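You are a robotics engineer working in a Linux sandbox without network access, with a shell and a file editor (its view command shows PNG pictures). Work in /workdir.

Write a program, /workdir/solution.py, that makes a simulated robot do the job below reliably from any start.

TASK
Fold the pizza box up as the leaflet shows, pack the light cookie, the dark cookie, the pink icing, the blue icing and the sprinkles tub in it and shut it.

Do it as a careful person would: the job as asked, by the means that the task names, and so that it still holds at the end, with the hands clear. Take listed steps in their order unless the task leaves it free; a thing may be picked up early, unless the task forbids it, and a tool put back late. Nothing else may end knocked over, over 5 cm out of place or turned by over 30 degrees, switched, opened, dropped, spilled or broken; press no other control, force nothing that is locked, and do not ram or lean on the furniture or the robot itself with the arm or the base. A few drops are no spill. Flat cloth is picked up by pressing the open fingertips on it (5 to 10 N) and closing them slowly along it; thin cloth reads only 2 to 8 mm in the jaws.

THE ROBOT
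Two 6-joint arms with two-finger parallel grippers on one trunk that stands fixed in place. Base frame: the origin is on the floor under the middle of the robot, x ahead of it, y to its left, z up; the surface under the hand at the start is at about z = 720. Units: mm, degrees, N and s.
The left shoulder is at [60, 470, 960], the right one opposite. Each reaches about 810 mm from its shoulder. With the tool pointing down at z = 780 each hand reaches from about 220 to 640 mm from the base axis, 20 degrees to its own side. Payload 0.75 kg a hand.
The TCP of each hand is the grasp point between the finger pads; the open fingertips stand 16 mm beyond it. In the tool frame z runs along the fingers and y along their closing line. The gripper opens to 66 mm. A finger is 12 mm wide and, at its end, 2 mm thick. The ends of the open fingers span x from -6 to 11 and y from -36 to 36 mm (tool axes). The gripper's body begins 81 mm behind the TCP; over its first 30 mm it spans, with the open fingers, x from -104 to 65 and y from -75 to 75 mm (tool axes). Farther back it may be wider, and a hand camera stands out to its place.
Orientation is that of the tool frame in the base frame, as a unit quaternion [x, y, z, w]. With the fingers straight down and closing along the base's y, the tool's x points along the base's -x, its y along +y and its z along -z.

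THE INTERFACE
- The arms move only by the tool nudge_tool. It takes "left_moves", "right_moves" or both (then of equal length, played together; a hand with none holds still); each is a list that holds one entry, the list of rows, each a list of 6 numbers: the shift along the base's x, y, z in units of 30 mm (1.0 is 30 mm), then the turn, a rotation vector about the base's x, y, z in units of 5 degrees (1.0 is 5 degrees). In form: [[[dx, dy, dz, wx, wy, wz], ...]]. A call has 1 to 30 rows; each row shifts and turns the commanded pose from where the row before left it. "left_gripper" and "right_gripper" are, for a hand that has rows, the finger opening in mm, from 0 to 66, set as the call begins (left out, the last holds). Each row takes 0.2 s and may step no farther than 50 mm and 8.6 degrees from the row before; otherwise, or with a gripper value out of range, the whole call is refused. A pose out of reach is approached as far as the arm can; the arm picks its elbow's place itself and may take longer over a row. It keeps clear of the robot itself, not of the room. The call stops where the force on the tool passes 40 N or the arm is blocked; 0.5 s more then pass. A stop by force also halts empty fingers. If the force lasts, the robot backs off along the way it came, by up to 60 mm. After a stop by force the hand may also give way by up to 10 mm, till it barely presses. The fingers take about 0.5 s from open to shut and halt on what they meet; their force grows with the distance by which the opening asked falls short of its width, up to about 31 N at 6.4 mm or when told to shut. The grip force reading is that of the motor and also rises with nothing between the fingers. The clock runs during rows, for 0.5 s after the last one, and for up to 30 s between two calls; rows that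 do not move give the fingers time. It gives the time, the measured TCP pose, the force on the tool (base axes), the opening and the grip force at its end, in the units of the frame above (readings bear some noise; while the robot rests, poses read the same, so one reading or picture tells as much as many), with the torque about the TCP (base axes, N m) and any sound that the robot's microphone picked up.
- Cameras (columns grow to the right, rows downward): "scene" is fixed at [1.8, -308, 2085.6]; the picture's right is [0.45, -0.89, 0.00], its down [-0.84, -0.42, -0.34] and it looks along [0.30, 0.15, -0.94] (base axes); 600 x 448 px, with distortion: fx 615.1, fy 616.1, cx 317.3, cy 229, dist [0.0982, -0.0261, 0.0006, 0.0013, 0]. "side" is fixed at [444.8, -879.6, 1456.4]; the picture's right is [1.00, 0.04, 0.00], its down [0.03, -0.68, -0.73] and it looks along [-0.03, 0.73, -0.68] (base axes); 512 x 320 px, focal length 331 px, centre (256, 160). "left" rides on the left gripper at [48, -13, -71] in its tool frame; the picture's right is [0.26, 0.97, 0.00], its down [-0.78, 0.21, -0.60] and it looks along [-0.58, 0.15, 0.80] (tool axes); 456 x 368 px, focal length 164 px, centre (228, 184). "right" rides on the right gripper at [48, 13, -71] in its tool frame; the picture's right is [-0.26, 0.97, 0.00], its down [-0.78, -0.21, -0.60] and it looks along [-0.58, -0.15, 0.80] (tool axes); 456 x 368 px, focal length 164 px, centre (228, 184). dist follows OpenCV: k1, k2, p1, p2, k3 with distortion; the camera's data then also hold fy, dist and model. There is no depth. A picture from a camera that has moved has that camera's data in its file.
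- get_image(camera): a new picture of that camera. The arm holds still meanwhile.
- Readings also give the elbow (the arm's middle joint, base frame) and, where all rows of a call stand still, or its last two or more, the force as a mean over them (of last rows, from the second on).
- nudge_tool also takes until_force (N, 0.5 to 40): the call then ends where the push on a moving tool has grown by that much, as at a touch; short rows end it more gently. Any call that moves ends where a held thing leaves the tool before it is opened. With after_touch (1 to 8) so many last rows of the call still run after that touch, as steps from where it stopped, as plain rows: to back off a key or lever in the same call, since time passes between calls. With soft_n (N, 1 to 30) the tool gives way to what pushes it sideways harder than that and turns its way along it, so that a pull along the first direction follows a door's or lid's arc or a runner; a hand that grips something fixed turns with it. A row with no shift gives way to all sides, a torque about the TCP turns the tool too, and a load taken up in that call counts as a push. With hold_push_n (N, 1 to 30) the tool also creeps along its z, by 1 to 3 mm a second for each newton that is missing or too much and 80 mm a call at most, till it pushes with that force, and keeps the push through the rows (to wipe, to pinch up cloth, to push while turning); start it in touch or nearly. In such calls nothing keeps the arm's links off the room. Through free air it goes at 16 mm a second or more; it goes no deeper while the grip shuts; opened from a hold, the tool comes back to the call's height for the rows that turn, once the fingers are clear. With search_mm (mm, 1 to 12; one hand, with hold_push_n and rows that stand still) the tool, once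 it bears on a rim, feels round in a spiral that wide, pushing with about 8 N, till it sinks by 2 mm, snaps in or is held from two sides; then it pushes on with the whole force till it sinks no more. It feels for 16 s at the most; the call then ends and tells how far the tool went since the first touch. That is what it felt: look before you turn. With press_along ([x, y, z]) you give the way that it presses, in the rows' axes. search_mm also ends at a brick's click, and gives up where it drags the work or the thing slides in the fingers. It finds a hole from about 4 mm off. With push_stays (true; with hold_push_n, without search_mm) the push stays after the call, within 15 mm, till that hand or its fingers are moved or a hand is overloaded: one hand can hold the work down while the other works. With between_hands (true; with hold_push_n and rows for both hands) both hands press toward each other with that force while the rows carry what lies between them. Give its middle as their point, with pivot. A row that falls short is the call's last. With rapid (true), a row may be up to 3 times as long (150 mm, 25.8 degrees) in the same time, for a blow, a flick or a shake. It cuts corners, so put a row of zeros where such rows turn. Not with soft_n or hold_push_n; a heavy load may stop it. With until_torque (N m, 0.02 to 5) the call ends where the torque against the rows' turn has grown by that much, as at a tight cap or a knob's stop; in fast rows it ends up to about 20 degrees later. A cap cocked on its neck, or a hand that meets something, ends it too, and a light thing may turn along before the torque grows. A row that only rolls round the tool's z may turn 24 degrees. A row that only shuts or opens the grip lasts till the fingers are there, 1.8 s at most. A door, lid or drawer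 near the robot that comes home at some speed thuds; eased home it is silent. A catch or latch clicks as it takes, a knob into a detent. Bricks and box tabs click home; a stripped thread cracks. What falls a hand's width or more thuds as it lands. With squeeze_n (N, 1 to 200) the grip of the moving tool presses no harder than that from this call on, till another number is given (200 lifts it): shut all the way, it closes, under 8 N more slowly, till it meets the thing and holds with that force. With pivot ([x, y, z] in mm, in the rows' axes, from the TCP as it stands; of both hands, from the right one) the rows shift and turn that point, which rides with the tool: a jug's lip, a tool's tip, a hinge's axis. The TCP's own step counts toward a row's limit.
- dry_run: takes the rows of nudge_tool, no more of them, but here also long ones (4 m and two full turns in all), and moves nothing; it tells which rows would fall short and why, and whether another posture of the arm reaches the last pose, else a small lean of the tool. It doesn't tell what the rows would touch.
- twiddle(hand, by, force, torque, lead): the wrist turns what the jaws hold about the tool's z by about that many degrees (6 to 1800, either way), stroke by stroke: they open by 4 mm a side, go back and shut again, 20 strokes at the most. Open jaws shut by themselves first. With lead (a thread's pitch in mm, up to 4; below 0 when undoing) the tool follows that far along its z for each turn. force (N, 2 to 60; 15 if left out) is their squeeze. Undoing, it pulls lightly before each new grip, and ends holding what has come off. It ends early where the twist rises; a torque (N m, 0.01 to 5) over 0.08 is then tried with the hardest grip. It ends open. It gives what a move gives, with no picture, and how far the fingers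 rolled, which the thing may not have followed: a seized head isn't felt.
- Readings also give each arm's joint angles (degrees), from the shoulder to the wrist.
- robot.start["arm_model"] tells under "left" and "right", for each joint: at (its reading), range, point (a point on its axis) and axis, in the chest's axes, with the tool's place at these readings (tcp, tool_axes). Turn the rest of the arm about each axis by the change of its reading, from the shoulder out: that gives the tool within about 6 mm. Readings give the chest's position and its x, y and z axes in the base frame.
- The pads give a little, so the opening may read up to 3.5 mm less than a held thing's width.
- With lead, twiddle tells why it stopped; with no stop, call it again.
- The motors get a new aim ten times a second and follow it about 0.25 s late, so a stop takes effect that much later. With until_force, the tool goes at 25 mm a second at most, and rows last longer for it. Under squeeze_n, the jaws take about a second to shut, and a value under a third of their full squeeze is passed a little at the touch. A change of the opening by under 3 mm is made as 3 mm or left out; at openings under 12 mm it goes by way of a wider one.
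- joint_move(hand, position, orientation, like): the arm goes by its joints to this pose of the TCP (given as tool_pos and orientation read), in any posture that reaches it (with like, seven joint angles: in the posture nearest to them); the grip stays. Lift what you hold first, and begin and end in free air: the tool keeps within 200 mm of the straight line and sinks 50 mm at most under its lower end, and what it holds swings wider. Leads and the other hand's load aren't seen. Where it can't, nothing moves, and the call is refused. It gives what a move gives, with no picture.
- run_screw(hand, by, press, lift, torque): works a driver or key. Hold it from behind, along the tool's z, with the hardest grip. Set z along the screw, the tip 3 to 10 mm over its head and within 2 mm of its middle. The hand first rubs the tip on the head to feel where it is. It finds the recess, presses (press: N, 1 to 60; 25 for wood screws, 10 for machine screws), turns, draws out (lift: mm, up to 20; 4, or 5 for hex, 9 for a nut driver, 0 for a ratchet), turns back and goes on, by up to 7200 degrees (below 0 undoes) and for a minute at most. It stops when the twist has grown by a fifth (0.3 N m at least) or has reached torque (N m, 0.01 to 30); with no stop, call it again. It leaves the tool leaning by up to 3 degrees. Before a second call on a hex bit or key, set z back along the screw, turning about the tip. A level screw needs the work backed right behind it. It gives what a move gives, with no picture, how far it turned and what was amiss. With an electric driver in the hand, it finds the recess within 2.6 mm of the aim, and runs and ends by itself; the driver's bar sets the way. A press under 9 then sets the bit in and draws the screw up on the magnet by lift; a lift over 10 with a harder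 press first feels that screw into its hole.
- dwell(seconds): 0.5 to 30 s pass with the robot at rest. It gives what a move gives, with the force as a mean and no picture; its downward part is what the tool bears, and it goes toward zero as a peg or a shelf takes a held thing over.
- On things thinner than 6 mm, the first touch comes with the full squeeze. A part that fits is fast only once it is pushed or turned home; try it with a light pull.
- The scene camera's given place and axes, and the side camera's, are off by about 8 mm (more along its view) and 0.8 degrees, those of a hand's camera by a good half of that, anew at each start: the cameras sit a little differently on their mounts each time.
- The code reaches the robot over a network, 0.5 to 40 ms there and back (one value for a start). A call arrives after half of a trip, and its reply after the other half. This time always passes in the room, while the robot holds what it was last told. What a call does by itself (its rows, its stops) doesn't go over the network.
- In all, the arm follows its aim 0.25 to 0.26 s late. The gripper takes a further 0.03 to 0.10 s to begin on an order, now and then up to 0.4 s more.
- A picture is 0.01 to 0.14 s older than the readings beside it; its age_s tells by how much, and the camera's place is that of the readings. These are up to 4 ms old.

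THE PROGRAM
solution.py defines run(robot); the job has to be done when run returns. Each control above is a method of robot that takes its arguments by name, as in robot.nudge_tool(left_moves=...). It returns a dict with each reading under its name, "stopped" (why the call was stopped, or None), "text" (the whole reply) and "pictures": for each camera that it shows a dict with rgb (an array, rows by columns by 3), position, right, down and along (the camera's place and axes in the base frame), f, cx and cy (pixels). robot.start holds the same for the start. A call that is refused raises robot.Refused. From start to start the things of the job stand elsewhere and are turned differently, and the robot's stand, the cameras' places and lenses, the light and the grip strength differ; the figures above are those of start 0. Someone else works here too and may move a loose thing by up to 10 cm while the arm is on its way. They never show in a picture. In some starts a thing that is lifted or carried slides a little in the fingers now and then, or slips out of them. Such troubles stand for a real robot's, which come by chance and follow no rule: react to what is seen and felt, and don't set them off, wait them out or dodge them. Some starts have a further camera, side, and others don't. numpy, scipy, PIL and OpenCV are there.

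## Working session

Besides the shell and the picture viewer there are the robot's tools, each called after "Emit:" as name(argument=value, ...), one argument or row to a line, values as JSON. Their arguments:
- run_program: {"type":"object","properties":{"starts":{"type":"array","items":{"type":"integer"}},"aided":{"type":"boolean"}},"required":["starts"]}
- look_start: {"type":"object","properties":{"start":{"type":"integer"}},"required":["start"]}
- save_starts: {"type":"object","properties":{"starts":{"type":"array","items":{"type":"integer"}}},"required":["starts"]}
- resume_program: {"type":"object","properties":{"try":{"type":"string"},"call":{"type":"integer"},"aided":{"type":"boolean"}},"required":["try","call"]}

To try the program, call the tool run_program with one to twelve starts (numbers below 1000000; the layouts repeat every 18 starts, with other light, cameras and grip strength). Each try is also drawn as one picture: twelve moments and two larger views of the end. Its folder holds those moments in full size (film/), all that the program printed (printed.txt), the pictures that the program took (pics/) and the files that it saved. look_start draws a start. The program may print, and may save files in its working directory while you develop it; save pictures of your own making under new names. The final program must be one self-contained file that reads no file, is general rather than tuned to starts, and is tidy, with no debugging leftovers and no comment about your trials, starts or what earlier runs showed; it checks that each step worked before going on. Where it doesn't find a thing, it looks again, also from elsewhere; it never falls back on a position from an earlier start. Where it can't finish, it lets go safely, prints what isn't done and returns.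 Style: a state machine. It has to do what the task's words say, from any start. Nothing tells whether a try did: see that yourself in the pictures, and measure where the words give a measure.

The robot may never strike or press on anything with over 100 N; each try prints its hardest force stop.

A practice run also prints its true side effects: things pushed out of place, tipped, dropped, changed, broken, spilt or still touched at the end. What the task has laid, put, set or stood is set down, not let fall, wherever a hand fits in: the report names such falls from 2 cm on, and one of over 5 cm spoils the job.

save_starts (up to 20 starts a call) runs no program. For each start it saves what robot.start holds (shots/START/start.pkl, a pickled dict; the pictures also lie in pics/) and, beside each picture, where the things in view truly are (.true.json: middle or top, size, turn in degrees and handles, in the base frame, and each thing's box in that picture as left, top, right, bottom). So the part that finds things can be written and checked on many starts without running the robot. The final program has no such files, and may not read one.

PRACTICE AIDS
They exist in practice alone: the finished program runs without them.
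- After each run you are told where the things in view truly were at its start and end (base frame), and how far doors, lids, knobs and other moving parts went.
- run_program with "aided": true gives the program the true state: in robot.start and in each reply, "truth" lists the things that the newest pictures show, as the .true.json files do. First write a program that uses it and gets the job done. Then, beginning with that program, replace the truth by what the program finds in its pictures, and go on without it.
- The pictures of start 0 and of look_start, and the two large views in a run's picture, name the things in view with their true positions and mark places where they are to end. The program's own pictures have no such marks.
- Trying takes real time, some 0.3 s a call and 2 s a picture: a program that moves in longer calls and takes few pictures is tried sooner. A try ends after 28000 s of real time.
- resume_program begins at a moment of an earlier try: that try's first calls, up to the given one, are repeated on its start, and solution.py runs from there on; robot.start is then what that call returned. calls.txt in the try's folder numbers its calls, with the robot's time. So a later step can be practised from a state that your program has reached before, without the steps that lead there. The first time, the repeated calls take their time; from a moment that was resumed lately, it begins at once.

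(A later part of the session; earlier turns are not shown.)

View /workdir/runs/127_start224/film.png

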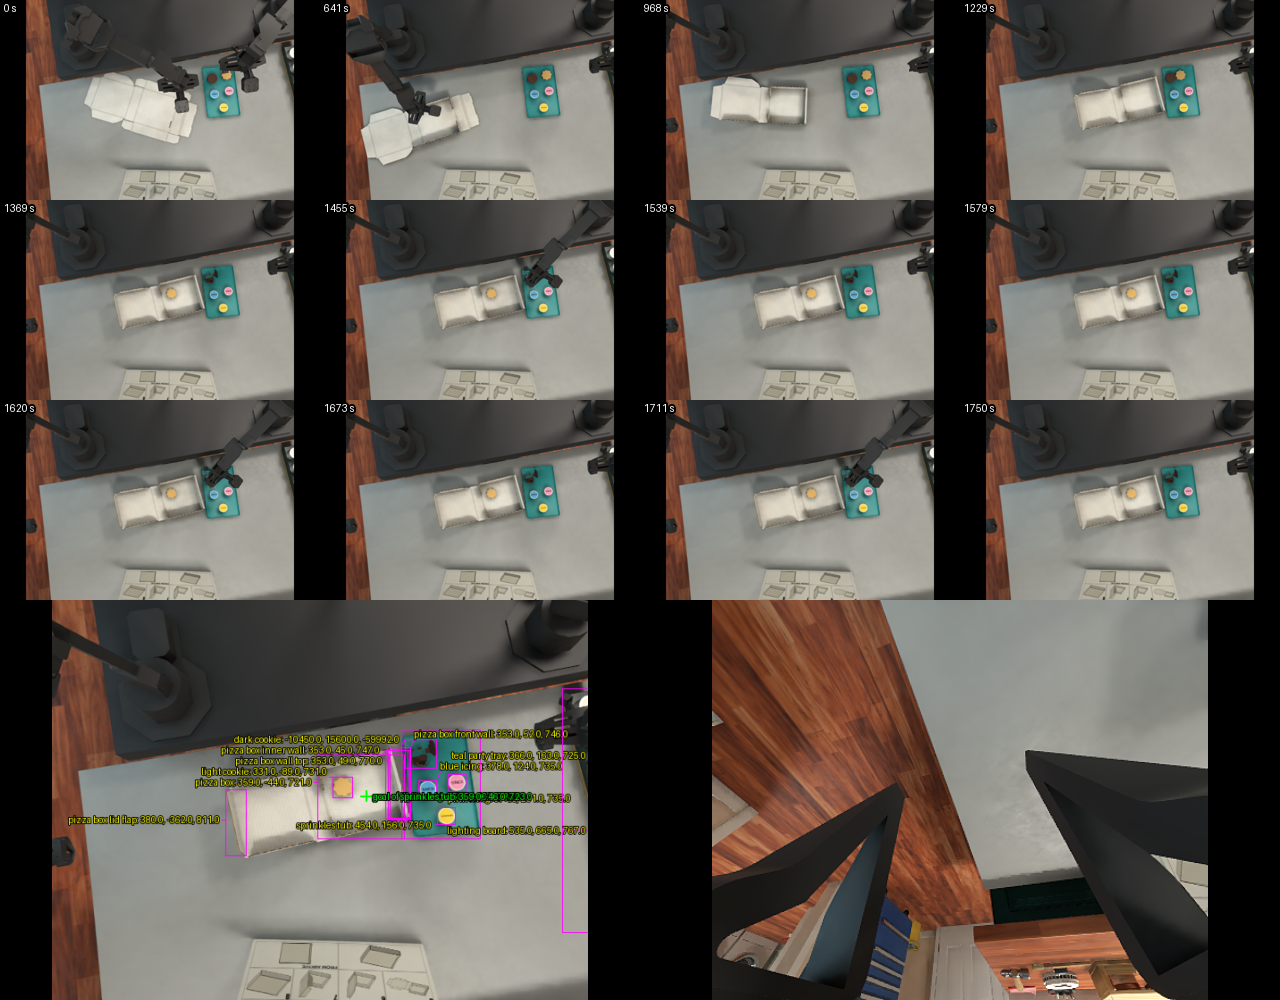

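View /workdir/tmp/ends.png

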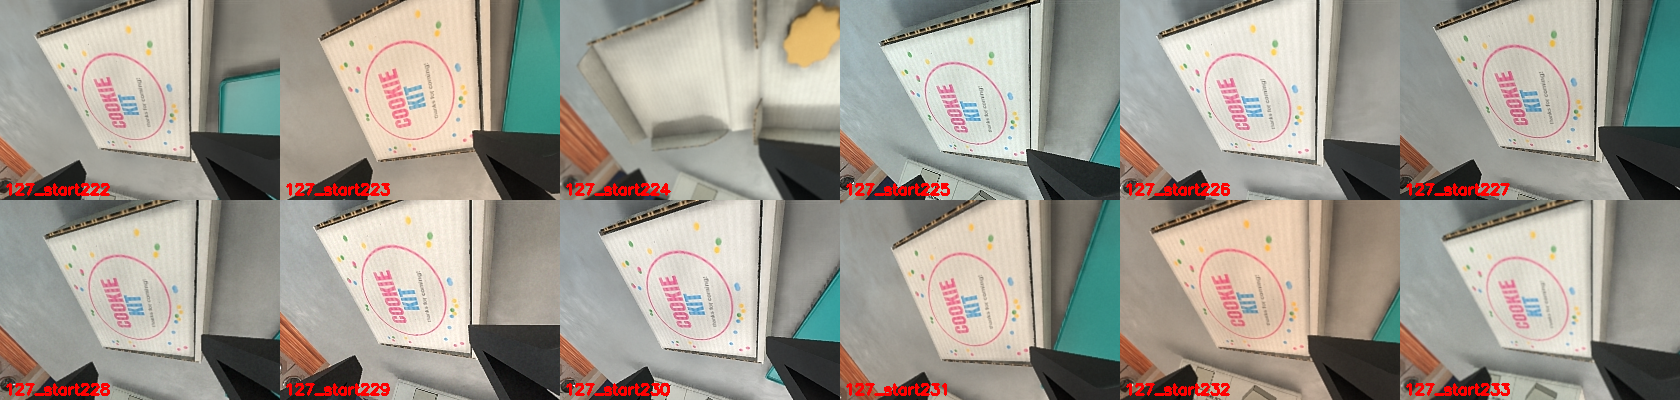

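```bash
cd /workdir; cat src/g_packing.py
```

```text
# ---------------------------------------------------------------------------------------- packing

GRIP_HEIGHT = 5         # of the fingertips over the floor on which a thing stands


class Packer(Folder):
    """Finds the five things and sets them in the box, with whichever hand reaches."""

    def __init__(self, robot):
        super().__init__(robot)
        self.places, self.taken_at, self.lifted, self.fallen = {}, {}, None, False

    def in_box(self, point, inset):
        return abs((point - self.box.middle) @ self.box.axes)[:2].max() < 80 - inset

    def in_tray(self, point):
        """How far inside the tray's rim a point is."""
        return cv2.pointPolygonTest(self.tray, tuple(point[:2]), True)

    def on_floor(self, point):
        """The point of the box's floor, the tray or the table that is under this one."""
        return vec(*point[:2], TABLE + (BOX_FLOOR if self.in_box(point, -10) else TRAY_FLOOR * (self.in_tray(point) > 0)))

    def find_things(self):
        """Finds the things in a view of the scene; for what that doesn't show, the hands' cameras look too."""
        view = self.view('scene')
        self.tray = find_tray(view)
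        seen = {thing: find_thing(view, thing, *WORKTOP) for thing in THINGS}
        piled = self.pile(view, seen[self.lifted]) if seen.get(self.lifted) is not None else {}
        for arm, target in ((self.left, vec(*self.tray.mean(0), TABLE)), (self.right, self.box.middle),
                            (self.left, vec(300, 100, TABLE)), (self.right, vec(330, -330, TABLE))):
            missing = [thing for thing in THINGS if seen[thing] is None and thing not in piled]
            if not missing:
                break
            with suppress(Unreachable):
                self.travel(arm, arm.easiest(
                    lambda heading, lean: [gazing(target, turn(heading * Z) @ turn(lean * Y) @ DOWN, 300)],
                    grid((0, 40, -40), (0, -20)))[1][0])
                view = self.view(arm.hand)
                seen.update({thing: find_thing(view, thing, *WORKTOP) for thing in missing})
                self.park(arm)
        for thing in THINGS:
            if seen[thing] is None and thing not in piled:
                raise Trouble(f'the {thing.name} is not to be seen')
        self.places = {thing: piled[thing] if thing in piled else self.on_floor(seen[thing]) for thing in THINGS}

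    def pile(self, view, place):
        """If the thing last lifted lies on others: their places, and its own at the height at which they prop it."""
        top, level = self.lifted, self.on_floor(place)[2]
        for _ in range(2):
            beyond = {thing: np.linalg.norm((place - self.places[thing])[:2]) - thing.radius for thing in THINGS if thing != top}
            under = [thing for thing in beyond if beyond[thing] < top.radius - 6]
            if not under:
                return {}
            height = level + max(thing.height * top.radius / (top.radius + max(beyond[thing], 0)) for thing in under)
            place = place + (view.eye - place) * (height - place[2]) / (view.eye[2] - place[2])
        return {top: place, **{thing: self.places[thing] for thing in under}}

    def gap_around(self, thing, point):
        """How much room the thing would have at this point from the other things."""
        return min(np.linalg.norm((point - place)[:2]) - other.radius - thing.radius
                   for other, place in self.places.items() if other != thing)

    def packed(self, thing):
        return self.in_box(self.places[thing], thing.radius - 2) and self.gap_around(thing, self.places[thing]) > -8

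    def slot(self, thing):
        """The thing's own place in the box; if another thing lies there, the roomiest place."""
        own = self.box.at(*thing.slot, BOX_FLOOR)
        others = [self.box.at(*xy, BOX_FLOOR) for xy in grid(*[np.linspace(-1, 1, 21) * (72 - thing.radius)] * 2)]
        return own if self.gap_around(thing, own) > 4 else max(others, key=lambda place: self.gap_around(thing, place))

    def free_spots(self, thing):
        """Free places on the tray and the table, those first that lie best for both hands."""
        card = self.box.points()[:, :2]
        spots = [self.on_floor(vec(*xy, 0)) for xy in grid(np.arange(325, 521, 15), np.arange(-130, 131, 15))]
        spots = [spot for spot in spots if abs(self.in_tray(spot)) > thing.radius + 16 and self.gap_around(thing, spot) > 20
                 and np.linalg.norm(card - spot[:2], axis=1).min() > thing.radius + 25 and not self.in_box(spot, -20)]
        return sorted(spots, key=lambda spot: max(np.linalg.norm(spot - shoulder) for shoulder in SHOULDER.values()))

    def stance(self, arm, thing, point, tilt, headings, gap):
        """The best heading for a hand that comes down round the thing at this point, so tilted and so far open."""
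        def plan(heading):
            return [(point + z * Z, turn(heading * Z) @ turn(tilt * Y) @ DOWN) for z in (0, 65)]

        def clear(poses):
            tip, R = poses[0]
            ends, back = tip + np.outer(FLIPS, R[:, 1]) * (gap / 2 + 2), np.arange(0, 61, 10)
            apart = (ends[:, None] - np.outer(back, R[:, 2]))[:, :, None] - card
            apart[..., 2] = np.maximum(apart[..., 2], 0)
            return (self.body_room(poses[0]) > 8
                    and min(self.gap_around(thing, end) for end in ends) + thing.radius > 8
                    and (np.linalg.norm(apart, axis=3).min(2) > 5 + back / 5).all())

        card = self.box.points()
        (heading,), poses = arm.easiest(plan, grid(headings), clear, 0)
        return heading, poses

    def route(self, arm, thing, start, goal):
        """The hand's orientations for taking a thing and for setting it down; it tilts only as far as its reach asks."""
        best, least = None, 0
        for tilt in (0, -14, 14, -26, 26, -35):
            with suppress(Unreachable):
                heading, taking = self.stance(arm, thing, start, tilt, np.arange(0, 360, 15), 66)
                _, setting = self.stance(arm, thing, goal, tilt, heading + np.arange(-90, 91, 15), 2 * thing.radius + 9)
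                ease = min(map(arm.margin, taking + setting + between(taking[1], setting[1], 8)))
                if ease > least:
                    best, least = (taking[0][1], setting[0][1]), ease + 2 if ease < 9 else np.inf
        if best is None:
            raise Unreachable(f'the {arm.hand} hand cannot move the {thing.name}')
        return best

    def pack(self, thing):
        """Sets a thing in the box; where neither hand reaches both, one hand first brings it within the other's reach."""
        start, slot = self.places[thing], self.slot(thing)
        self.fallen = False
        for arm in (self.left, self.right):
            with suppress(Unreachable):
                return self.transfer(arm, thing, slot, *self.route(arm, thing, start, slot))
        for spot in self.free_spots(thing)[:18:3]:
            with suppress(Unreachable):
                self.route(self.right, thing, spot, slot)
                return self.transfer(self.left, thing, spot, *self.route(self.left, thing, start, spot))
        raise Unreachable(f'neither hand can bring the {thing.name} to the box')

    def take_thing(self, arm, thing, R):
        """Centres the open hand over a thing by its camera, feels for the floor and grips it gently."""
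        place = self.places[thing]
        self.approach(arm, (place + 55 * Z, R), 66)
        for _ in range(4):
            arm.settle()
            seen = find_thing(self.view(arm.hand), thing, place[:2], (23, 23), place[2] - TABLE, BY_EITHER)
            if seen is None or np.linalg.norm(seen - place) > 20:
                raise Trouble(f'the {thing.name} has been moved')
            place, off = seen, np.linalg.norm((seen - arm.pose[0])[:2])
            arm.line((place + (thing.height + 12) * Z, R))
            if off < 2 and arm.pose[0][2] < place[2] + 45:
                break
        arm.settle()
        ground = self.on_floor(place)
        arm.line((ground + 8 * Z, R), step=10)
        arm.line((ground - 3 * Z, R), step=4)
        floor = arm.pose[0][2] - ground[2]
        if floor > 10:
            raise Trouble(f'a finger has met the {thing.name}')
        arm.line((place + (floor + GRIP_HEIGHT) * Z, R))
        arm.grip(0, rows=8, squeeze=thing.squeeze)
        if not thing.narrowest < arm.gap < 2 * thing.radius + 6:
            raise Trouble(f'the fingers missed the {thing.name}')
        return floor

    def transfer(self, arm, thing, goal, taking, setting):
        """Carries a thing to a goal, no higher than the other things and the box's walls ask, and sets it down."""
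        floor = self.take_thing(arm, thing, taking)
        self.lifted = thing
        start = self.taken_at[arm] = arm.aim
        end, card = goal + (floor + GRIP_HEIGHT) * Z, self.box.points()
        way = []
        for point, R in between(start, (end, setting), int(np.linalg.norm(end - start[0]) / 18) + 8):
            beside = np.maximum(np.linalg.norm((card - point)[:, :2], axis=1) - thing.radius - 14, 0)
            way.append((point + max(32, (card[:, 2] - TABLE + 8 - beside).max()) * Z, R))
        try:
            arm.line(way[0], step=12)
            arm.follow(way)
            arm.settle()
            arm.line((end - 2 * Z, setting), step=10)
        except Slipped:
            del self.taken_at[arm]
            self.fallen = True
            raise
        arm.grip(2 * thing.radius + 9, rows=3)
        del self.taken_at[arm]
        arm.line((goal + 75 * Z, setting), step=15)
        self.park(arm)

    def put_back(self, arm):
        """Sets what the hand still holds down where it was taken."""
        if arm in self.taken_at:
            pose = self.taken_at.pop(arm)
            arm.line((vec(*arm.aim[0][:2], TABLE + 70), arm.aim[1]))
            arm.line(shifted(pose, 60 * Z))
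            arm.line(pose, step=12)


# ---------------------------------------------------------------------------------------- shutting

TUCK = (-124, 100), (-110, 94), (-97, 86), (-86, 80), (-77, 77), (-80, 67)    # y and z of the fingertips that turn the flap in
SHUT, UNTUCKED = {'back': 87, 'lid': 89, 'flap': 90}, {'back': 86, 'lid': 82, 'flap': 51}
AJAR, UPRIGHT = {'back': 30, 'lid': 38, 'flap': 60}, {'back': 50, 'lid': 50, 'flap': 55}


class Shutter(Packer):
    """The right hand swings the lid over from behind; the left holds the box and then tucks the flap in."""

    def __init__(self, robot):
        super().__init__(robot)
        self.shuttings, self.pressed = 0, False

    def things_show(self):
        view = self.view('scene')
        return any(find_thing(view, thing, self.box.middle[:2], (70, 70), BOX_FLOOR, BY_BOTH) is not None for thing in THINGS)

    def on_lid(self, back, lid, out, off=0):
        """A point of the lid's outer face with its two creases at these angles."""
        return self.box.with_angles({'back': back}).crease('lid').at(out, -HALF_THICKNESS - off, lid)

    def from_behind(self, pitch, roll=0):
        """The orientation of a hand that points to the box's front and so steeply down."""
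        return tool_axes(-self.box.axes[:, 0], -self.box.crease('back').ray(pitch)) @ turn(roll * Z)

    def from_front(self, y, z, pitch, heading, flip):
        """The pose of shut fingers that point into the box over its front wall."""
        pointing = self.box.axes @ turn(heading * Z) @ vec(0, *cos_sin(-pitch))
        return self.box.at(0, y, z), tool_axes(flip * self.box.axes[:, 1], pointing)

    @property
    def lid_bent(self):
        """Whether the lid has been down before. It is then pushed at its hinge, lest its wings catch on the ears."""
        return self.box['lid'] > 20

    def lid_swing(self):
        """The poses in which the fingers get behind the lid and push it two thirds shut."""
        def pose(back, lid, off=0, beyond=0):
            out = np.interp(back + lid, (80, 105), (100, 16)) if self.lid_bent else 160 - lid
            pitch = np.interp(back + lid, (90, 180), (40, 75))
            R = self.from_behind(pitch)
            tip = self.on_lid(back, lid, out + beyond, off) - np.interp(back + lid - pitch, (80, 100), (5.5, -5.5)) * R[:, 0]
            return vec(*tip[:2], max(tip[2], TABLE + 27)), R

        back, lid = self.box['back'], min(self.box['lid'], 56)
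        return ([pose(back, lid, 70) if self.lid_bent else pose(back, lid, 25, 67), pose(back, lid, 25)]
                + [pose(back + k * (90 - back), lid, max(18 - 36 * k, 0)) for k in np.linspace(0, 1, 15)]
                + [pose(90, angle) for angle in np.linspace(lid, 58, 4 if self.lid_bent else 16)])

    def lid_hold(self, roll):
        """The poses in which the fingers turn on the lid and spread, so that the rear one ends at its hinge."""
        def pose(share, gap=0):
            lid, out, pitch = first + share * (last - first)
            return (self.on_lid(90, lid, out) + (way * gap / 2 - 5.5 + 4.5 * share) * self.from_behind(pitch)[:, 0],
                    self.from_behind(pitch, share * roll))

        first, last, way = (vec(58, 16, 63), vec(58, 13, 57), 1) if self.lid_bent else (vec(58, 102, 63), vec(60, 68, 70), -1)
        return [pose(share) for share in np.linspace(0, 1, 16)], {gap: pose(1, gap) for gap in (15, 30, 45, 60)}

    def shut_lid(self):
        """Swings the lid over and tucks its flap in; each further go reaches in by another depth."""
        left, right, deeper = self.left, self.right, (0, 4, 8, -4)[self.shuttings % 4]

        def flat(lid, roll):
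            return self.on_lid(89, lid + 1, 37), self.from_behind(lid, roll)

        def left_plan(*style):
            return [self.from_front(y, z, *style) for y, z in ((-92, 95), (-92, 50), (-140, 100), *(TUCK + vec(deeper, 0)))]

        _, (above, pin, clear, *tuck, low) = left.easiest(left_plan, grid((48, 54), (12, 25), FLIPS))
        outside, *swing = self.lid_swing()
        (roll,), _ = right.easiest(lambda roll: [outside, *swing, flat(61, roll), flat(90, roll)], [(90,), (-90,)])
        slide_back, spread = self.lid_hold(roll)
        self.approach(left, above, 0)
        left.line(pin, step=15)
        left.press(-10 * Z)
        self.approach(right, outside, 30)
        self.expect(SHUT, UNTUCKED, UPRIGHT, AJAR)
        self.shuttings, self.pressed = self.shuttings + 1, False
        right.line(swing[0])
        right.follow(swing[1:])
        right.grip(0)
        right.follow(slide_back, push=-2 * Z)
        for gap, pose in spread.items():
            right.line(pose, gap=gap)
        right.line(flat(61, roll), swing=3)
        right.press(-12 * Z)
        left.shift(3 * Z, push=0 * Z)
        left.line(shifted(drawn_back(left.aim, 15), -15 * self.box.axes[:, 1]))
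        left.line(clear)
        left.line(tuck[0])
        right.line(flat(70, roll), swing=3)
        left.follow(tuck[1:])
        right.line(flat(75, roll), swing=3)
        left.line(low, step=6)
        right.line(flat(80, roll), swing=3)
        left.line(shifted(drawn_back(left.aim, 50), -20 * self.box.axes[:, 1]), push=0 * Z)
        right.line(flat(90, roll), swing=2)
        right.hold(SET_TIME)
        right.shift(70 * Z, push=0 * Z)
        self.park(left)

    def lift_lid(self):
        """Raises a lid that sticks with its flap outside, by the fingertips under the flap's edge."""
        edges = np.array([self.box.with_angles({'lid': lid}).flap_edge for lid in np.linspace(self.box['lid'], 46, 14)])
        tips = edges - edges[0] + (-102, edges[0, 1] - 20)
        way = edges[0] + (-35, 25), tips[0] + (-22, 8), *tips, tips[-1] + (-50, 10)
        arm = self.left
        _, (above, before, under, *rise, away) = arm.easiest(
            lambda *style: [self.from_front(y, z, *style) for y, z in way], grid((48, 54), (12, 25), FLIPS))
        self.approach(arm, above, 0)
        self.expect(UPRIGHT, AJAR, UNTUCKED)
        arm.line(before)
        arm.line(under, step=10)
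        arm.follow(rise)
        arm.hold(SET_TIME / 2)
        arm.line(away)
        self.park(arm)

    def press_lid(self):
        """Presses the lid's front edge down flush."""
        arm = self.right

        def plan(heading, lean):
            return [(self.box.at(0, -68, z), turn(heading * Z) @ turn(lean * Y) @ DOWN) for z in (105, 50)]

        _, (above, on) = arm.easiest(plan, grid((0, 45), (0, -15, -30)))
        self.approach(arm, above, 0)
        self.expect({'back': 88, 'lid': 93})
        arm.line(on, step=8)
        arm.press(-10 * Z)
        arm.hold(SET_TIME)
        arm.line(above, push=0 * Z)
        self.pressed = True
```

```bash
cd /workdir; cat src/b_arm.py src/d_with_things.py
```

```text
# ---------------------------------------------------------------------------------------- the arms
# A pose is (the point between the fingertips, the tool's axes). An arm's fault is the errors of its
# six joints' zeros, then the shift and the turn of its foot.

SHOULDER = {'left': vec(60, 470, 960), 'right': vec(60, -470, 960)}
JOINT_SIGN = {'left': vec(-1, 1, 1, -1, 1, -1), 'right': np.ones(6)}
UPPER_ARM, FOREARM, HAND = vec(59.62, 0, 299.98), 300., 199.8
TIP = vec(4, 0, 16)
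FAULTLESS = np.zeros(12)
FLANGE = np.array([[0, 0, 1], [0, 1, 0], [-1, 0, 0.]])
LOWEST, HIGHEST = vec(-170, -100, 5, -170, 12, -172), vec(170, 67, 170, 170, 123, 172)
HULL = vec((0, 33, 0, 20), (0, -33, 0, 20), (-4, 70, -106, 22), (-4, -70, -106, 22), (-94, 0, -111, 35),
           (51, 0, -101, 32), (-4, 0, -146, 45), (-4, 0, -216, 40))     # balls round the hand: x, y, z, radius
HEADROOM = {'left': 20, 'right': -14}               # of the hand's body over the table; the left works over the tray
SAG = vec(0, .15, .13, .45, .45, 0)                 # degrees per N m of gravity
GIVE = vec(.35, .1, .11, .35, .5, 2.)               # degrees per N m of push
FRICTION = vec(.18, .45, .55, .22, .3, .25)         # degrees by which a moving joint trails


def links(hand, q, fault=FAULTLESS):
    """The pose at these joint readings, a point on each joint's axis, and the axes."""
    q, shoulder = q + fault[:6], SHOULDER[hand] + fault[6:9]
    waist = turn(fault[9:]) @ turn(q[0] * Z)
    upper = waist @ turn(q[1] * Y)
    fore = upper @ turn((q[2] - 90) * Y)
    rolled = fore @ turn(q[3] * X)
    flange = rolled @ turn(q[4] * Y) @ turn(q[5] * X)
    elbow = shoulder + upper @ UPPER_ARM
    wrist = elbow + FOREARM * fore[:, 0]
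    R = flange @ FLANGE
    return ((wrist + R @ (TIP + HAND * Z), R), np.array([shoulder] * 2 + [elbow] + [wrist] * 3),
            np.array([waist[:, 2], upper[:, 1], fore[:, 1], fore[:, 0], rolled[:, 1], flange[:, 0]]))


def joints_for(hand, pose, fault):
    """The joint readings that give a pose, or None where it is out of reach."""
    foot = turn(fault[9:]).T
    R = foot @ pose[1]
    wrist = foot @ (pose[0] - SHOULDER[hand] - fault[6:9]) - R @ (TIP + HAND * Z)
    out, span, upper = np.hypot(*wrist[:2]), np.linalg.norm(wrist), np.linalg.norm(UPPER_ARM)
    if not 100 < span < upper + FOREARM:
        return None
    rise = np.arctan2(wrist[2], out) + np.arccos((upper ** 2 + span ** 2 - FOREARM ** 2) / (2 * upper * span))
    waist, shoulder, pitch = np.degrees([np.arctan2(wrist[1], wrist[0]), np.arctan2(UPPER_ARM[2], UPPER_ARM[0]) - rise,
                                         np.arctan2(upper * np.sin(rise) - wrist[2], out - upper * np.cos(rise))])
    M = (turn(waist * Z) @ turn(pitch * Y)).T @ R @ FLANGE.T
    bends = np.arctan2(M[1, 0], -M[2, 0]), np.arccos(np.clip(M[0, 0], -1, 1)), np.arctan2(M[0, 1], M[0, 2])
    return vec(waist, shoulder, pitch + 90 - shoulder, *np.degrees(bends)) - fault[:6]


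def weight_torques(hand, q):
    """What the arm's own weight puts on each joint, in N m."""
    (_, R), points, axes = links(hand, q)
    shoulder, elbow, wrist = points[1:4]
    masses = ((.8, .3 * shoulder + .7 * elbow), (.8, .65 * elbow + .35 * wrist), (.32, .15 * elbow + .85 * wrist),
              (.41, wrist + 50 * R[:, 2]), (.45, wrist + 110 * R[:, 2] - 12 * R[:, 0]))
    torques = np.zeros(6)
    for last, (mass, centre) in enumerate(masses, 2):
        torques[:last] += (np.cross(centre - points[:last], -9.81e-3 * mass * Z) * axes[:last]).sum(1)
    return torques


def hull(pose):
    """The middles of the balls that enclose the hand."""
    return pose[0] + HULL[:, :3] @ pose[1].T


def shifted(pose, shift):
    return pose[0] + shift, pose[1]


def drawn_back(pose, distance):
    """The pose moved back along the fingers."""
    return shifted(pose, -distance * pose[1][:, 2])


def blend(first, last, share):
    """The pose that lies this share of the way between two."""
    return first[0] + share * (last[0] - first[0]), turn(share * turn_of(last[1] @ first[1].T)) @ first[1]


def between(first, last, count):
    return [blend(first, last, share) for share in np.linspace(0, 1, count)]


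class Arm:
    """Moves one hand, making up for its joints' zero errors, their sag and their friction."""

    def __init__(self, robot, hand, fault):
        self.robot, self.hand, self.fault, self.reading = robot, hand, fault, robot.start
        self.longer, self.clicks = 0., 0
        self.resume()

    def resume(self):
        """Takes the arm's measured posture as its aim."""
        self.q, self.way, self.trim, self.push = self.joints, np.zeros(6), np.zeros(6), np.zeros(3)
        self.command = links(self.hand, self.feed())[0]

    @property
    def joints(self):
        return np.delete(self.reading[self.hand + '_joint angles'], 2) * JOINT_SIGN[self.hand]

    @property
    def gap(self):
        return self.reading[self.hand + '_finger_gap']

    @property
    def pose(self):
        return self.pose_at(self.joints)

    @property
    def aim(self):
        return self.pose_at(self.q)

    def pose_at(self, q):
        return drawn_back(links(self.hand, q, self.fault)[0], -self.longer)

    def joints_at(self, pose):
        return joints_for(self.hand, drawn_back(pose, self.longer), self.fault)

    def margin(self, pose):
        """How far a pose is from the joints' limits and from the robot's frame; below 0 it can't be had."""
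        q = self.joints_at(pose)
        if q is None:
            return -99.
        x, y, z = hull(pose).T
        too_low = TABLE + HEADROOM[self.hand] - (z - HULL[:, 3])[2:].min()
        if too_low > 0:
            return -too_low / 2
        beam = np.hypot(np.maximum(x - 150, 0), np.maximum(z - 833, 0)) - 30
        pedestal = np.hypot(x - 60, y - SHOULDER[self.hand][1]) - 110
        trunk = np.hypot(np.maximum(x - 120, 0), np.maximum(abs(y) - 80, 0)) - 30
        return min((q - LOWEST).min(), (HIGHEST - q).min(), (np.array([beam, pedestal, trunk]) - HULL[:, 3]).min() / 2)

    def easiest(self, plan, styles, allowed=lambda poses: True, least=1, enough=22):
        """The style for which the arm best reaches all the poses of plan(*style), and those poses."""
        best = None
        for style in styles:
            poses = plan(*style)
            if all(self.margin(pose) > least for pose in poses) and allowed(poses):
                best, least = (style, poses), min(map(self.margin, poses))
                if least > enough:
                    break
        if best is None:
            raise Unreachable(f'the {self.hand} hand finds no way to reach the work')
        return best

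    def solve(self, pose):
        if self.margin(pose) < -3:
            raise Trouble(f'the {self.hand} hand cannot reach {pose[0].round()}')
        return self.joints_at(pose)

    def feed(self):
        """The joint angles to ask for so that the arm comes to rest at its aim, with its push."""
        (tip, _), points, axes = links(self.hand, self.q)
        weight = weight_torques(self.hand, self.q)
        friction = FRICTION + vec(0, .085 * abs(weight[1]), 0, 0, 0, 0)
        push = np.cross(axes, tip - points) @ self.push / 1000
        return self.q - SAG * weight + friction * self.way + GIVE * push + self.trim

    def note(self, reading):
        self.reading = reading
        self.clicks += sum(line.count('click') for line in reading['text'].splitlines() if line.startswith('heard'))
        if reading['stopped']:
            self.resume()
            if 'left the tool' in reading['stopped']:
                raise Slipped(f'the {self.hand} hand has lost its hold')
            raise Trouble(f'the {self.hand} hand was stopped')

    def jump(self, pose):
        """Goes through free air by the joints."""
        q = self.solve(pose)
        self.q, self.way, self.trim, self.push = q, np.sign(q - self.joints), np.zeros(6), np.zeros(3)
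        asked = self.feed()
        tip, R = self.command = links(self.hand, asked)[0]
        self.note(self.robot.joint_move(
            hand=self.hand, position=(tip - R @ TIP).tolist(), orientation=Rotation.from_matrix(R).as_quat().tolist(),
            like=np.insert(asked * JOINT_SIGN[self.hand], 2, 0).tolist()))

    def rows(self):
        """The rows that lead from the last command to the present aim."""
        (tip, R), (last_tip, last_R) = links(self.hand, self.feed())[0], self.command
        shift, swing = tip - last_tip - (R - last_R) @ TIP, turn_of(R @ last_R.T)
        count = int(max(np.linalg.norm(shift) / 49, np.linalg.norm(swing) / 8.5)) + 1
        self.command = tip, R
        return [(np.r_[shift / 30, swing / 5] / count).tolist()] * count

    def send(self, rows, gap=None, squeeze=200):
        grip = {} if gap is None else {self.hand + '_gripper': float(gap), 'squeeze_n': squeeze}
        for k in range(0, len(rows), 30):
            self.note(self.robot.nudge_tool(**{self.hand + '_moves': [rows[k:k + 30]]}, **grip))

    def follow(self, poses, push=None, gap=None):
        """Goes through the poses, while its push (N, a vector) changes evenly to the one given."""
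        postures = [self.solve(pose) for pose in poses]
        pushes = np.linspace(self.push, self.push if push is None else push, len(poses) + 1)[1:]
        rows = []
        for q, self.push in zip(postures, pushes):
            self.q, self.way = q, np.clip(self.way + (q - self.q) / .05, -1, 1)
            rows += self.rows()
        self.send(rows, gap)

    def line(self, pose, step=25, swing=6, **more):
        """Goes straight to a pose and slows down at the end."""
        here = self.aim
        count = int(max(np.linalg.norm(pose[0] - here[0]) / step, np.linalg.norm(turn_of(pose[1] @ here[1].T)) / swing)) + 1
        shares = np.r_[1:count, count - .35, count - .08, count] / count if count > 1 else [1]
        self.follow([blend(here, pose, share) for share in shares], **more)

    def shift(self, shift, **more):
        self.line(shifted(self.aim, shift), **more)

    def press(self, push):
        self.follow([self.aim], push)

    def bear(self, push):
        """Keeps up a push by following the work as it yields."""
        way, pose, sunk = unit(push), self.aim, 0.
        for _ in range(2):
            self.follow([shifted(pose, sunk * way)], push)
            sunk = np.clip(sunk + (self.pose[0] - self.aim[0]) @ way, 0, 9)

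    def grip(self, gap, rows=2, squeeze=200):
        self.send([[0.] * 6] * rows, gap, squeeze)

    def hold(self, seconds):
        self.note(self.robot.dwell(seconds=seconds))

    def settle(self):
        """Works off what the joints still lack of their aim."""
        for _ in range(3):
            miss = self.q - self.joints
            off = abs(miss) > .12 * vec(1, 1, 1, 2, 2, 4)
            if not off.any():
                return
            self.trim += np.where(off & (np.sign(miss) == np.sign(self.way)), .8 * miss, 0)
            self.way = np.where(off, np.sign(miss), self.way)
            self.send(self.rows())


# ---------------------------------------------------------------------------------------- seeing the things
# A colour is the logarithms of red to green, of blue to green and of brightness, against the table's grey.

Thing = namedtuple('Thing', 'name colour slot radius height narrowest seen_at squeeze')
COOKIE, TUB = (27, 16, 46, 13, 4), (21, 23, 18, 24, 6)
THINGS = [Thing('light cookie', (.21, -.43, .05), (36, 40), *COOKIE),
          Thing('dark cookie', (.29, -.12, -.86), (36, -36), *COOKIE),
          Thing('pink icing', (.39, .19, -.05), (-47, 52), *TUB),
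          Thing('blue icing', (-.5, .25, .05), (-29, 2), *TUB),
          Thing('sprinkles tub', (.12, -.85, .25), (-47, -48), *TUB)]
TEAL = (-.8, .02, -.3)
PALETTE = [thing.colour for thing in THINGS] + [TEAL, (-.45, .02, -.2), (0, 0, .2), (.03, -.04, -.5), (0, 0, -1.3)]
TRAY_FLOOR, BOX_FLOOR = 4, 3
WORKTOP = vec(440, -100), vec(235, 440)      # middle and half size of the region where things are sought
BY_COLOUR, BY_EITHER, BY_BOTH = (.25, .5), (1, .7), (1, 1.25)   # the outline's weight beside the colour, the least score


def coloured(view, colour):
    """Where in the picture this colour, from washed out to deep, is the nearest of the palette."""
    red, green, blue = np.moveaxis(np.log(view.rgb + 12.), 2, 0)
    seen = np.dstack([red - green, blue - green, green])
    grey = (np.hypot(red - green, blue - green) < .25) & (green > np.median(green))
    seen -= np.median(seen[grey], 0) if grey.any() else 0

    def miss(entries):
        return np.min([(((seen - entry) * (1, 1.3, .25)) ** 2).sum(2) for entry in entries], 0)

    shades = [vec(*colour) * (depth, depth, 1) + (0, 0, .4 * (1 - depth)) for depth in (.6, .8, 1, 1.5)]
    return (miss(shades) < np.minimum(miss(set(PALETTE) - {colour}), .4)).astype(np.float32)


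def cells(middle, half, height):
    """The places of a map's cells, a millimetre apart, at this height."""
    xs, ys = (np.arange(m - h, m + h + 1) for m, h in zip(middle, half))
    return np.dstack(np.meshgrid(xs, ys, [TABLE + height], indexing='ij'))


def find_thing(view, thing, middle, half, floor=TRAY_FLOOR, demand=BY_COLOUR):
    """Where a thing stands, as the place that most looks like a disc of its size and colour; None if there is none."""
    places = cells(middle, np.add(half, 40), floor + thing.seen_at)
    pixels, (x, y) = view.project(places), np.mgrid[-40:41, -40:41]
    beyond = np.hypot(x, y) - (thing.radius - 2)
    disc, ring = np.clip(.5 - beyond / 6, 0, 1), (beyond > 5) & (beyond < 12)
    tint = cv2.filter2D(view.read(coloured(view, thing.colour), pixels), -1, disc / disc.sum() - ring / ring.sum())
    along_x, along_y = np.gradient(cv2.GaussianBlur(view.read(np.log(view.rgb + 30.), pixels), (0, 0), 1), axis=(0, 1))
    edges = ((along_x + 1j * along_y) ** 2).sum(2)
    edges /= abs(edges) + .001
    rim = np.exp(2j * np.arctan2(y, x) - (beyond - .5) ** 2 / 5)
    outline = sum(cv2.filter2D(part(edges), -1, part(rim)) for part in (np.real, np.imag)) / abs(rim).sum()
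    weight, least = demand
    score = (tint + weight * outline)[40:-40, 40:-40]
    best = places[40:-40, 40:-40].reshape(-1, 3)[score.argmax()]
    return vec(*best[:2], TABLE + floor) if score.max() > least else None


def find_tray(view):
    """The tray's corners."""
    places = cells(*WORKTOP, 8)
    shown = view.read(coloured(view, TEAL), view.project(places))
    patches = cv2.findContours(cv2.morphologyEx((shown > .5).astype(np.uint8), cv2.MORPH_OPEN, np.ones((7, 7))),
                               cv2.RETR_EXTERNAL, cv2.CHAIN_APPROX_SIMPLE)[0]
    patches = [patch for patch in patches if cv2.contourArea(patch) > 1000]
    if not patches:
        raise Trouble('the tray is not to be seen')
    return (cv2.boxPoints(cv2.minAreaRect(np.concatenate(patches)))[:, ::-1] + places[0, 0, :2]).astype(np.float32)
```

```bash
cd /workdir; sed -n 1,3p runs/127_start224/calls.txt | cut -c1-400; awk 'NR>=755 && NR<=900' runs/127_start224/calls.txt | cut -c1-200; ls runs/127_start224/pics | grep png | tail -90 | tr '\n' ' '
```

```text
1 1.3 s joint_move
2 3.7 s joint_move
3 3.7 s get_image
755 1270.8 s nudge_tool
756 1270.8 s get_image
757 1272.4 s joint_move
758 1272.4 s get_image
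759 1279.8 s get_image
760 1282.8 s nudge_tool
761 1286.0 s joint_move
762 1286.0 s get_image
763 1287.6 s nudge_tool
764 1288.3 s nudge_tool
765 1288.3 s get_image
766 1289.7 s nudge_tool
767 1290.5 s nudge_tool
768 1290.5 s get_image
769 1291.3 s nudge_tool
770 1292.1 s nudge_tool
771 1292.8 s nudge_tool
772 1293.5 s nudge_tool
773 1294.2 s nudge_tool
774 1294.2 s get_image
775 1295.1 s nudge_tool
776 1295.8 s nudge_tool
777 1296.5 s nudge_tool
778 1297.2 s nudge_tool
779 1298.0 s nudge_tool
780 1298.0 s get_image
781 1298.8 s nudge_tool
782 1300.4 s nudge_tool
783 1301.9 s nudge_tool
784 1302.6 s nudge_tool
785 1308.7 s nudge_tool
786 1309.8 s nudge_tool
787 1311.4 s nudge_tool
788 1314.6 s joint_move
789 1316.9 s joint_move
790 1317.6 s nudge_tool
791 1317.6 s get_image
792 1319.4 s joint_move
793 1320.1 s nudge_tool
794 1320.1 s get_image
795 1321.7 s joint_move
796 1321.7 s get_image
797 1331.3 s get_image
798 1335.5 s nudge_tool
799 1338.0 s joint_move
800 1338.0 s get_image
801 1339.8 s nudge_tool
802 1340.5 s nudge_tool
803 1341.2 s nudge_tool
804 1341.2 s get_image
805 1342.7 s nudge_tool
806 1343.4 s nudge_tool
807 1344.1 s nudge_tool
808 1344.8 s nudge_tool
809 1346.1 s nudge_tool
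810 1347.7 s nudge_tool
811 1348.6 s nudge_tool
812 1351.7 s nudge_tool
813 1353.2 s nudge_tool
814 1358.3 s nudge_tool
815 1359.1 s nudge_tool
816 1359.8 s nudge_tool
817 1360.5 s nudge_tool
818 1362.4 s nudge_tool
819 1364.6 s nudge_tool
820 1366.5 s nudge_tool
821 1368.2 s joint_move
822 1369.0 s joint_move
823 1369.0 s get_image
824 1370.0 s get_image
825 1374.8 s joint_move
826 1375.5 s nudge_tool
827 1375.5 s get_image
828 1377.6 s joint_move
829 1378.6 s nudge_tool
830 1380.3 s joint_move
831 1380.3 s get_image
832 1383.1 s nudge_tool
833 1383.8 s nudge_tool
834 1384.5 s nudge_tool
835 1385.2 s nudge_tool
836 1385.2 s get_image
837 1386.5 s nudge_tool
838 1388.0 s nudge_tool
839 1389.7 s joint_move
840 1392.4 s joint_move
841 1393.1 s nudge_tool
842 1393.1 s get_image
843 1394.7 s joint_move
844 1395.4 s nudge_tool
845 1395.4 s get_image
846 1397.3 s joint_move
847 1397.3 s get_image
848 1404.3 s get_image
849 1408.6 s joint_move
850 1409.3 s nudge_tool
851 1409.3 s get_image
852 1410.9 s joint_move
853 1411.8 s nudge_tool
854 1413.5 s joint_move
855 1413.5 s get_image
856 1415.2 s nudge_tool
857 1416.0 s nudge_tool
858 1416.7 s nudge_tool
859 1417.4 s nudge_tool
860 1417.4 s get_image
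861 1418.9 s nudge_tool
862 1419.6 s nudge_tool
863 1420.3 s nudge_tool
864 1421.0 s nudge_tool
865 1421.7 s nudge_tool
866 1421.7 s get_image
867 1423.0 s nudge_tool
868 1424.5 s nudge_tool
869 1426.2 s joint_move
870 1428.8 s joint_move
871 1429.6 s nudge_tool
872 1429.6 s get_image
873 1431.5 s joint_move
874 1432.2 s nudge_tool
875 1432.2 s get_image
876 1433.8 s joint_move
877 1433.8 s get_image
878 1443.2 s get_image
879 1449.4 s joint_move
880 1450.1 s nudge_tool
881 1450.1 s get_image
882 1452.2 s joint_move
883 1453.1 s nudge_tool
884 1454.8 s joint_move
885 1454.8 s get_image
886 1456.5 s nudge_tool
887 1457.3 s nudge_tool
888 1458.0 s nudge_tool
889 1458.7 s nudge_tool
890 1458.7 s get_image
891 1460.0 s nudge_tool
892 1461.5 s nudge_tool
893 1463.2 s joint_move
894 1465.5 s joint_move
895 1466.2 s nudge_tool
896 1466.2 s get_image
897 1467.9 s joint_move
898 1468.7 s nudge_tool
899 1468.7 s get_image
900 1470.2 s joint_move
618_scene.png 632_right.png 635_right.png 637_scene.png 640_scene.png 645_scene.png 657_right.png 660_right.png 662_scene.png 663_scene.png 666_scene.png 673_scene.png 674_scene.png 677_scene.png 682_left.png 685_left.png 698_right.png 701_right.png 703_scene.png 704_scene.png 707_scene.png 712_left.png 717_left.png 723_left.png 729_left.png 743_right.png 746_right.png 748_scene.png 749_scene.png 752_scene.png 757_left.png 763_left.png 769_left.png 783_right.png 786_right.png 788_scene.png 789_scene.png 792_scene.png 795_left.png 798_left.png 804_left.png 810_left.png 821_right.png 824_right.png 826_scene.png 827_scene.png 830_scene.png 834_left.png 853_scene.png 854_scene.png 857_left.png 861_scene.png 866_left.png 872_right.png 875_right.png 877_scene.png 878_scene.png 881_left.png 885_scene.png 890_left.png 896_left.png 902_right.png 905_right.png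 907_scene.png 908_scene.png 911_left.png 915_scene.png 920_left.png 926_right.png 929_right.png 931_scene.png 932_scene.png 935_left.png 939_scene.png 944_left.png 950_right.png 953_right.png 955_scene.png 956_scene.png 959_left.png 963_scene.png 968_left.png 974_right.png 977_right.png 979_scene.png 980_scene.png 983_left.png 987_scene.png 992_left.png 998_right.png 
```

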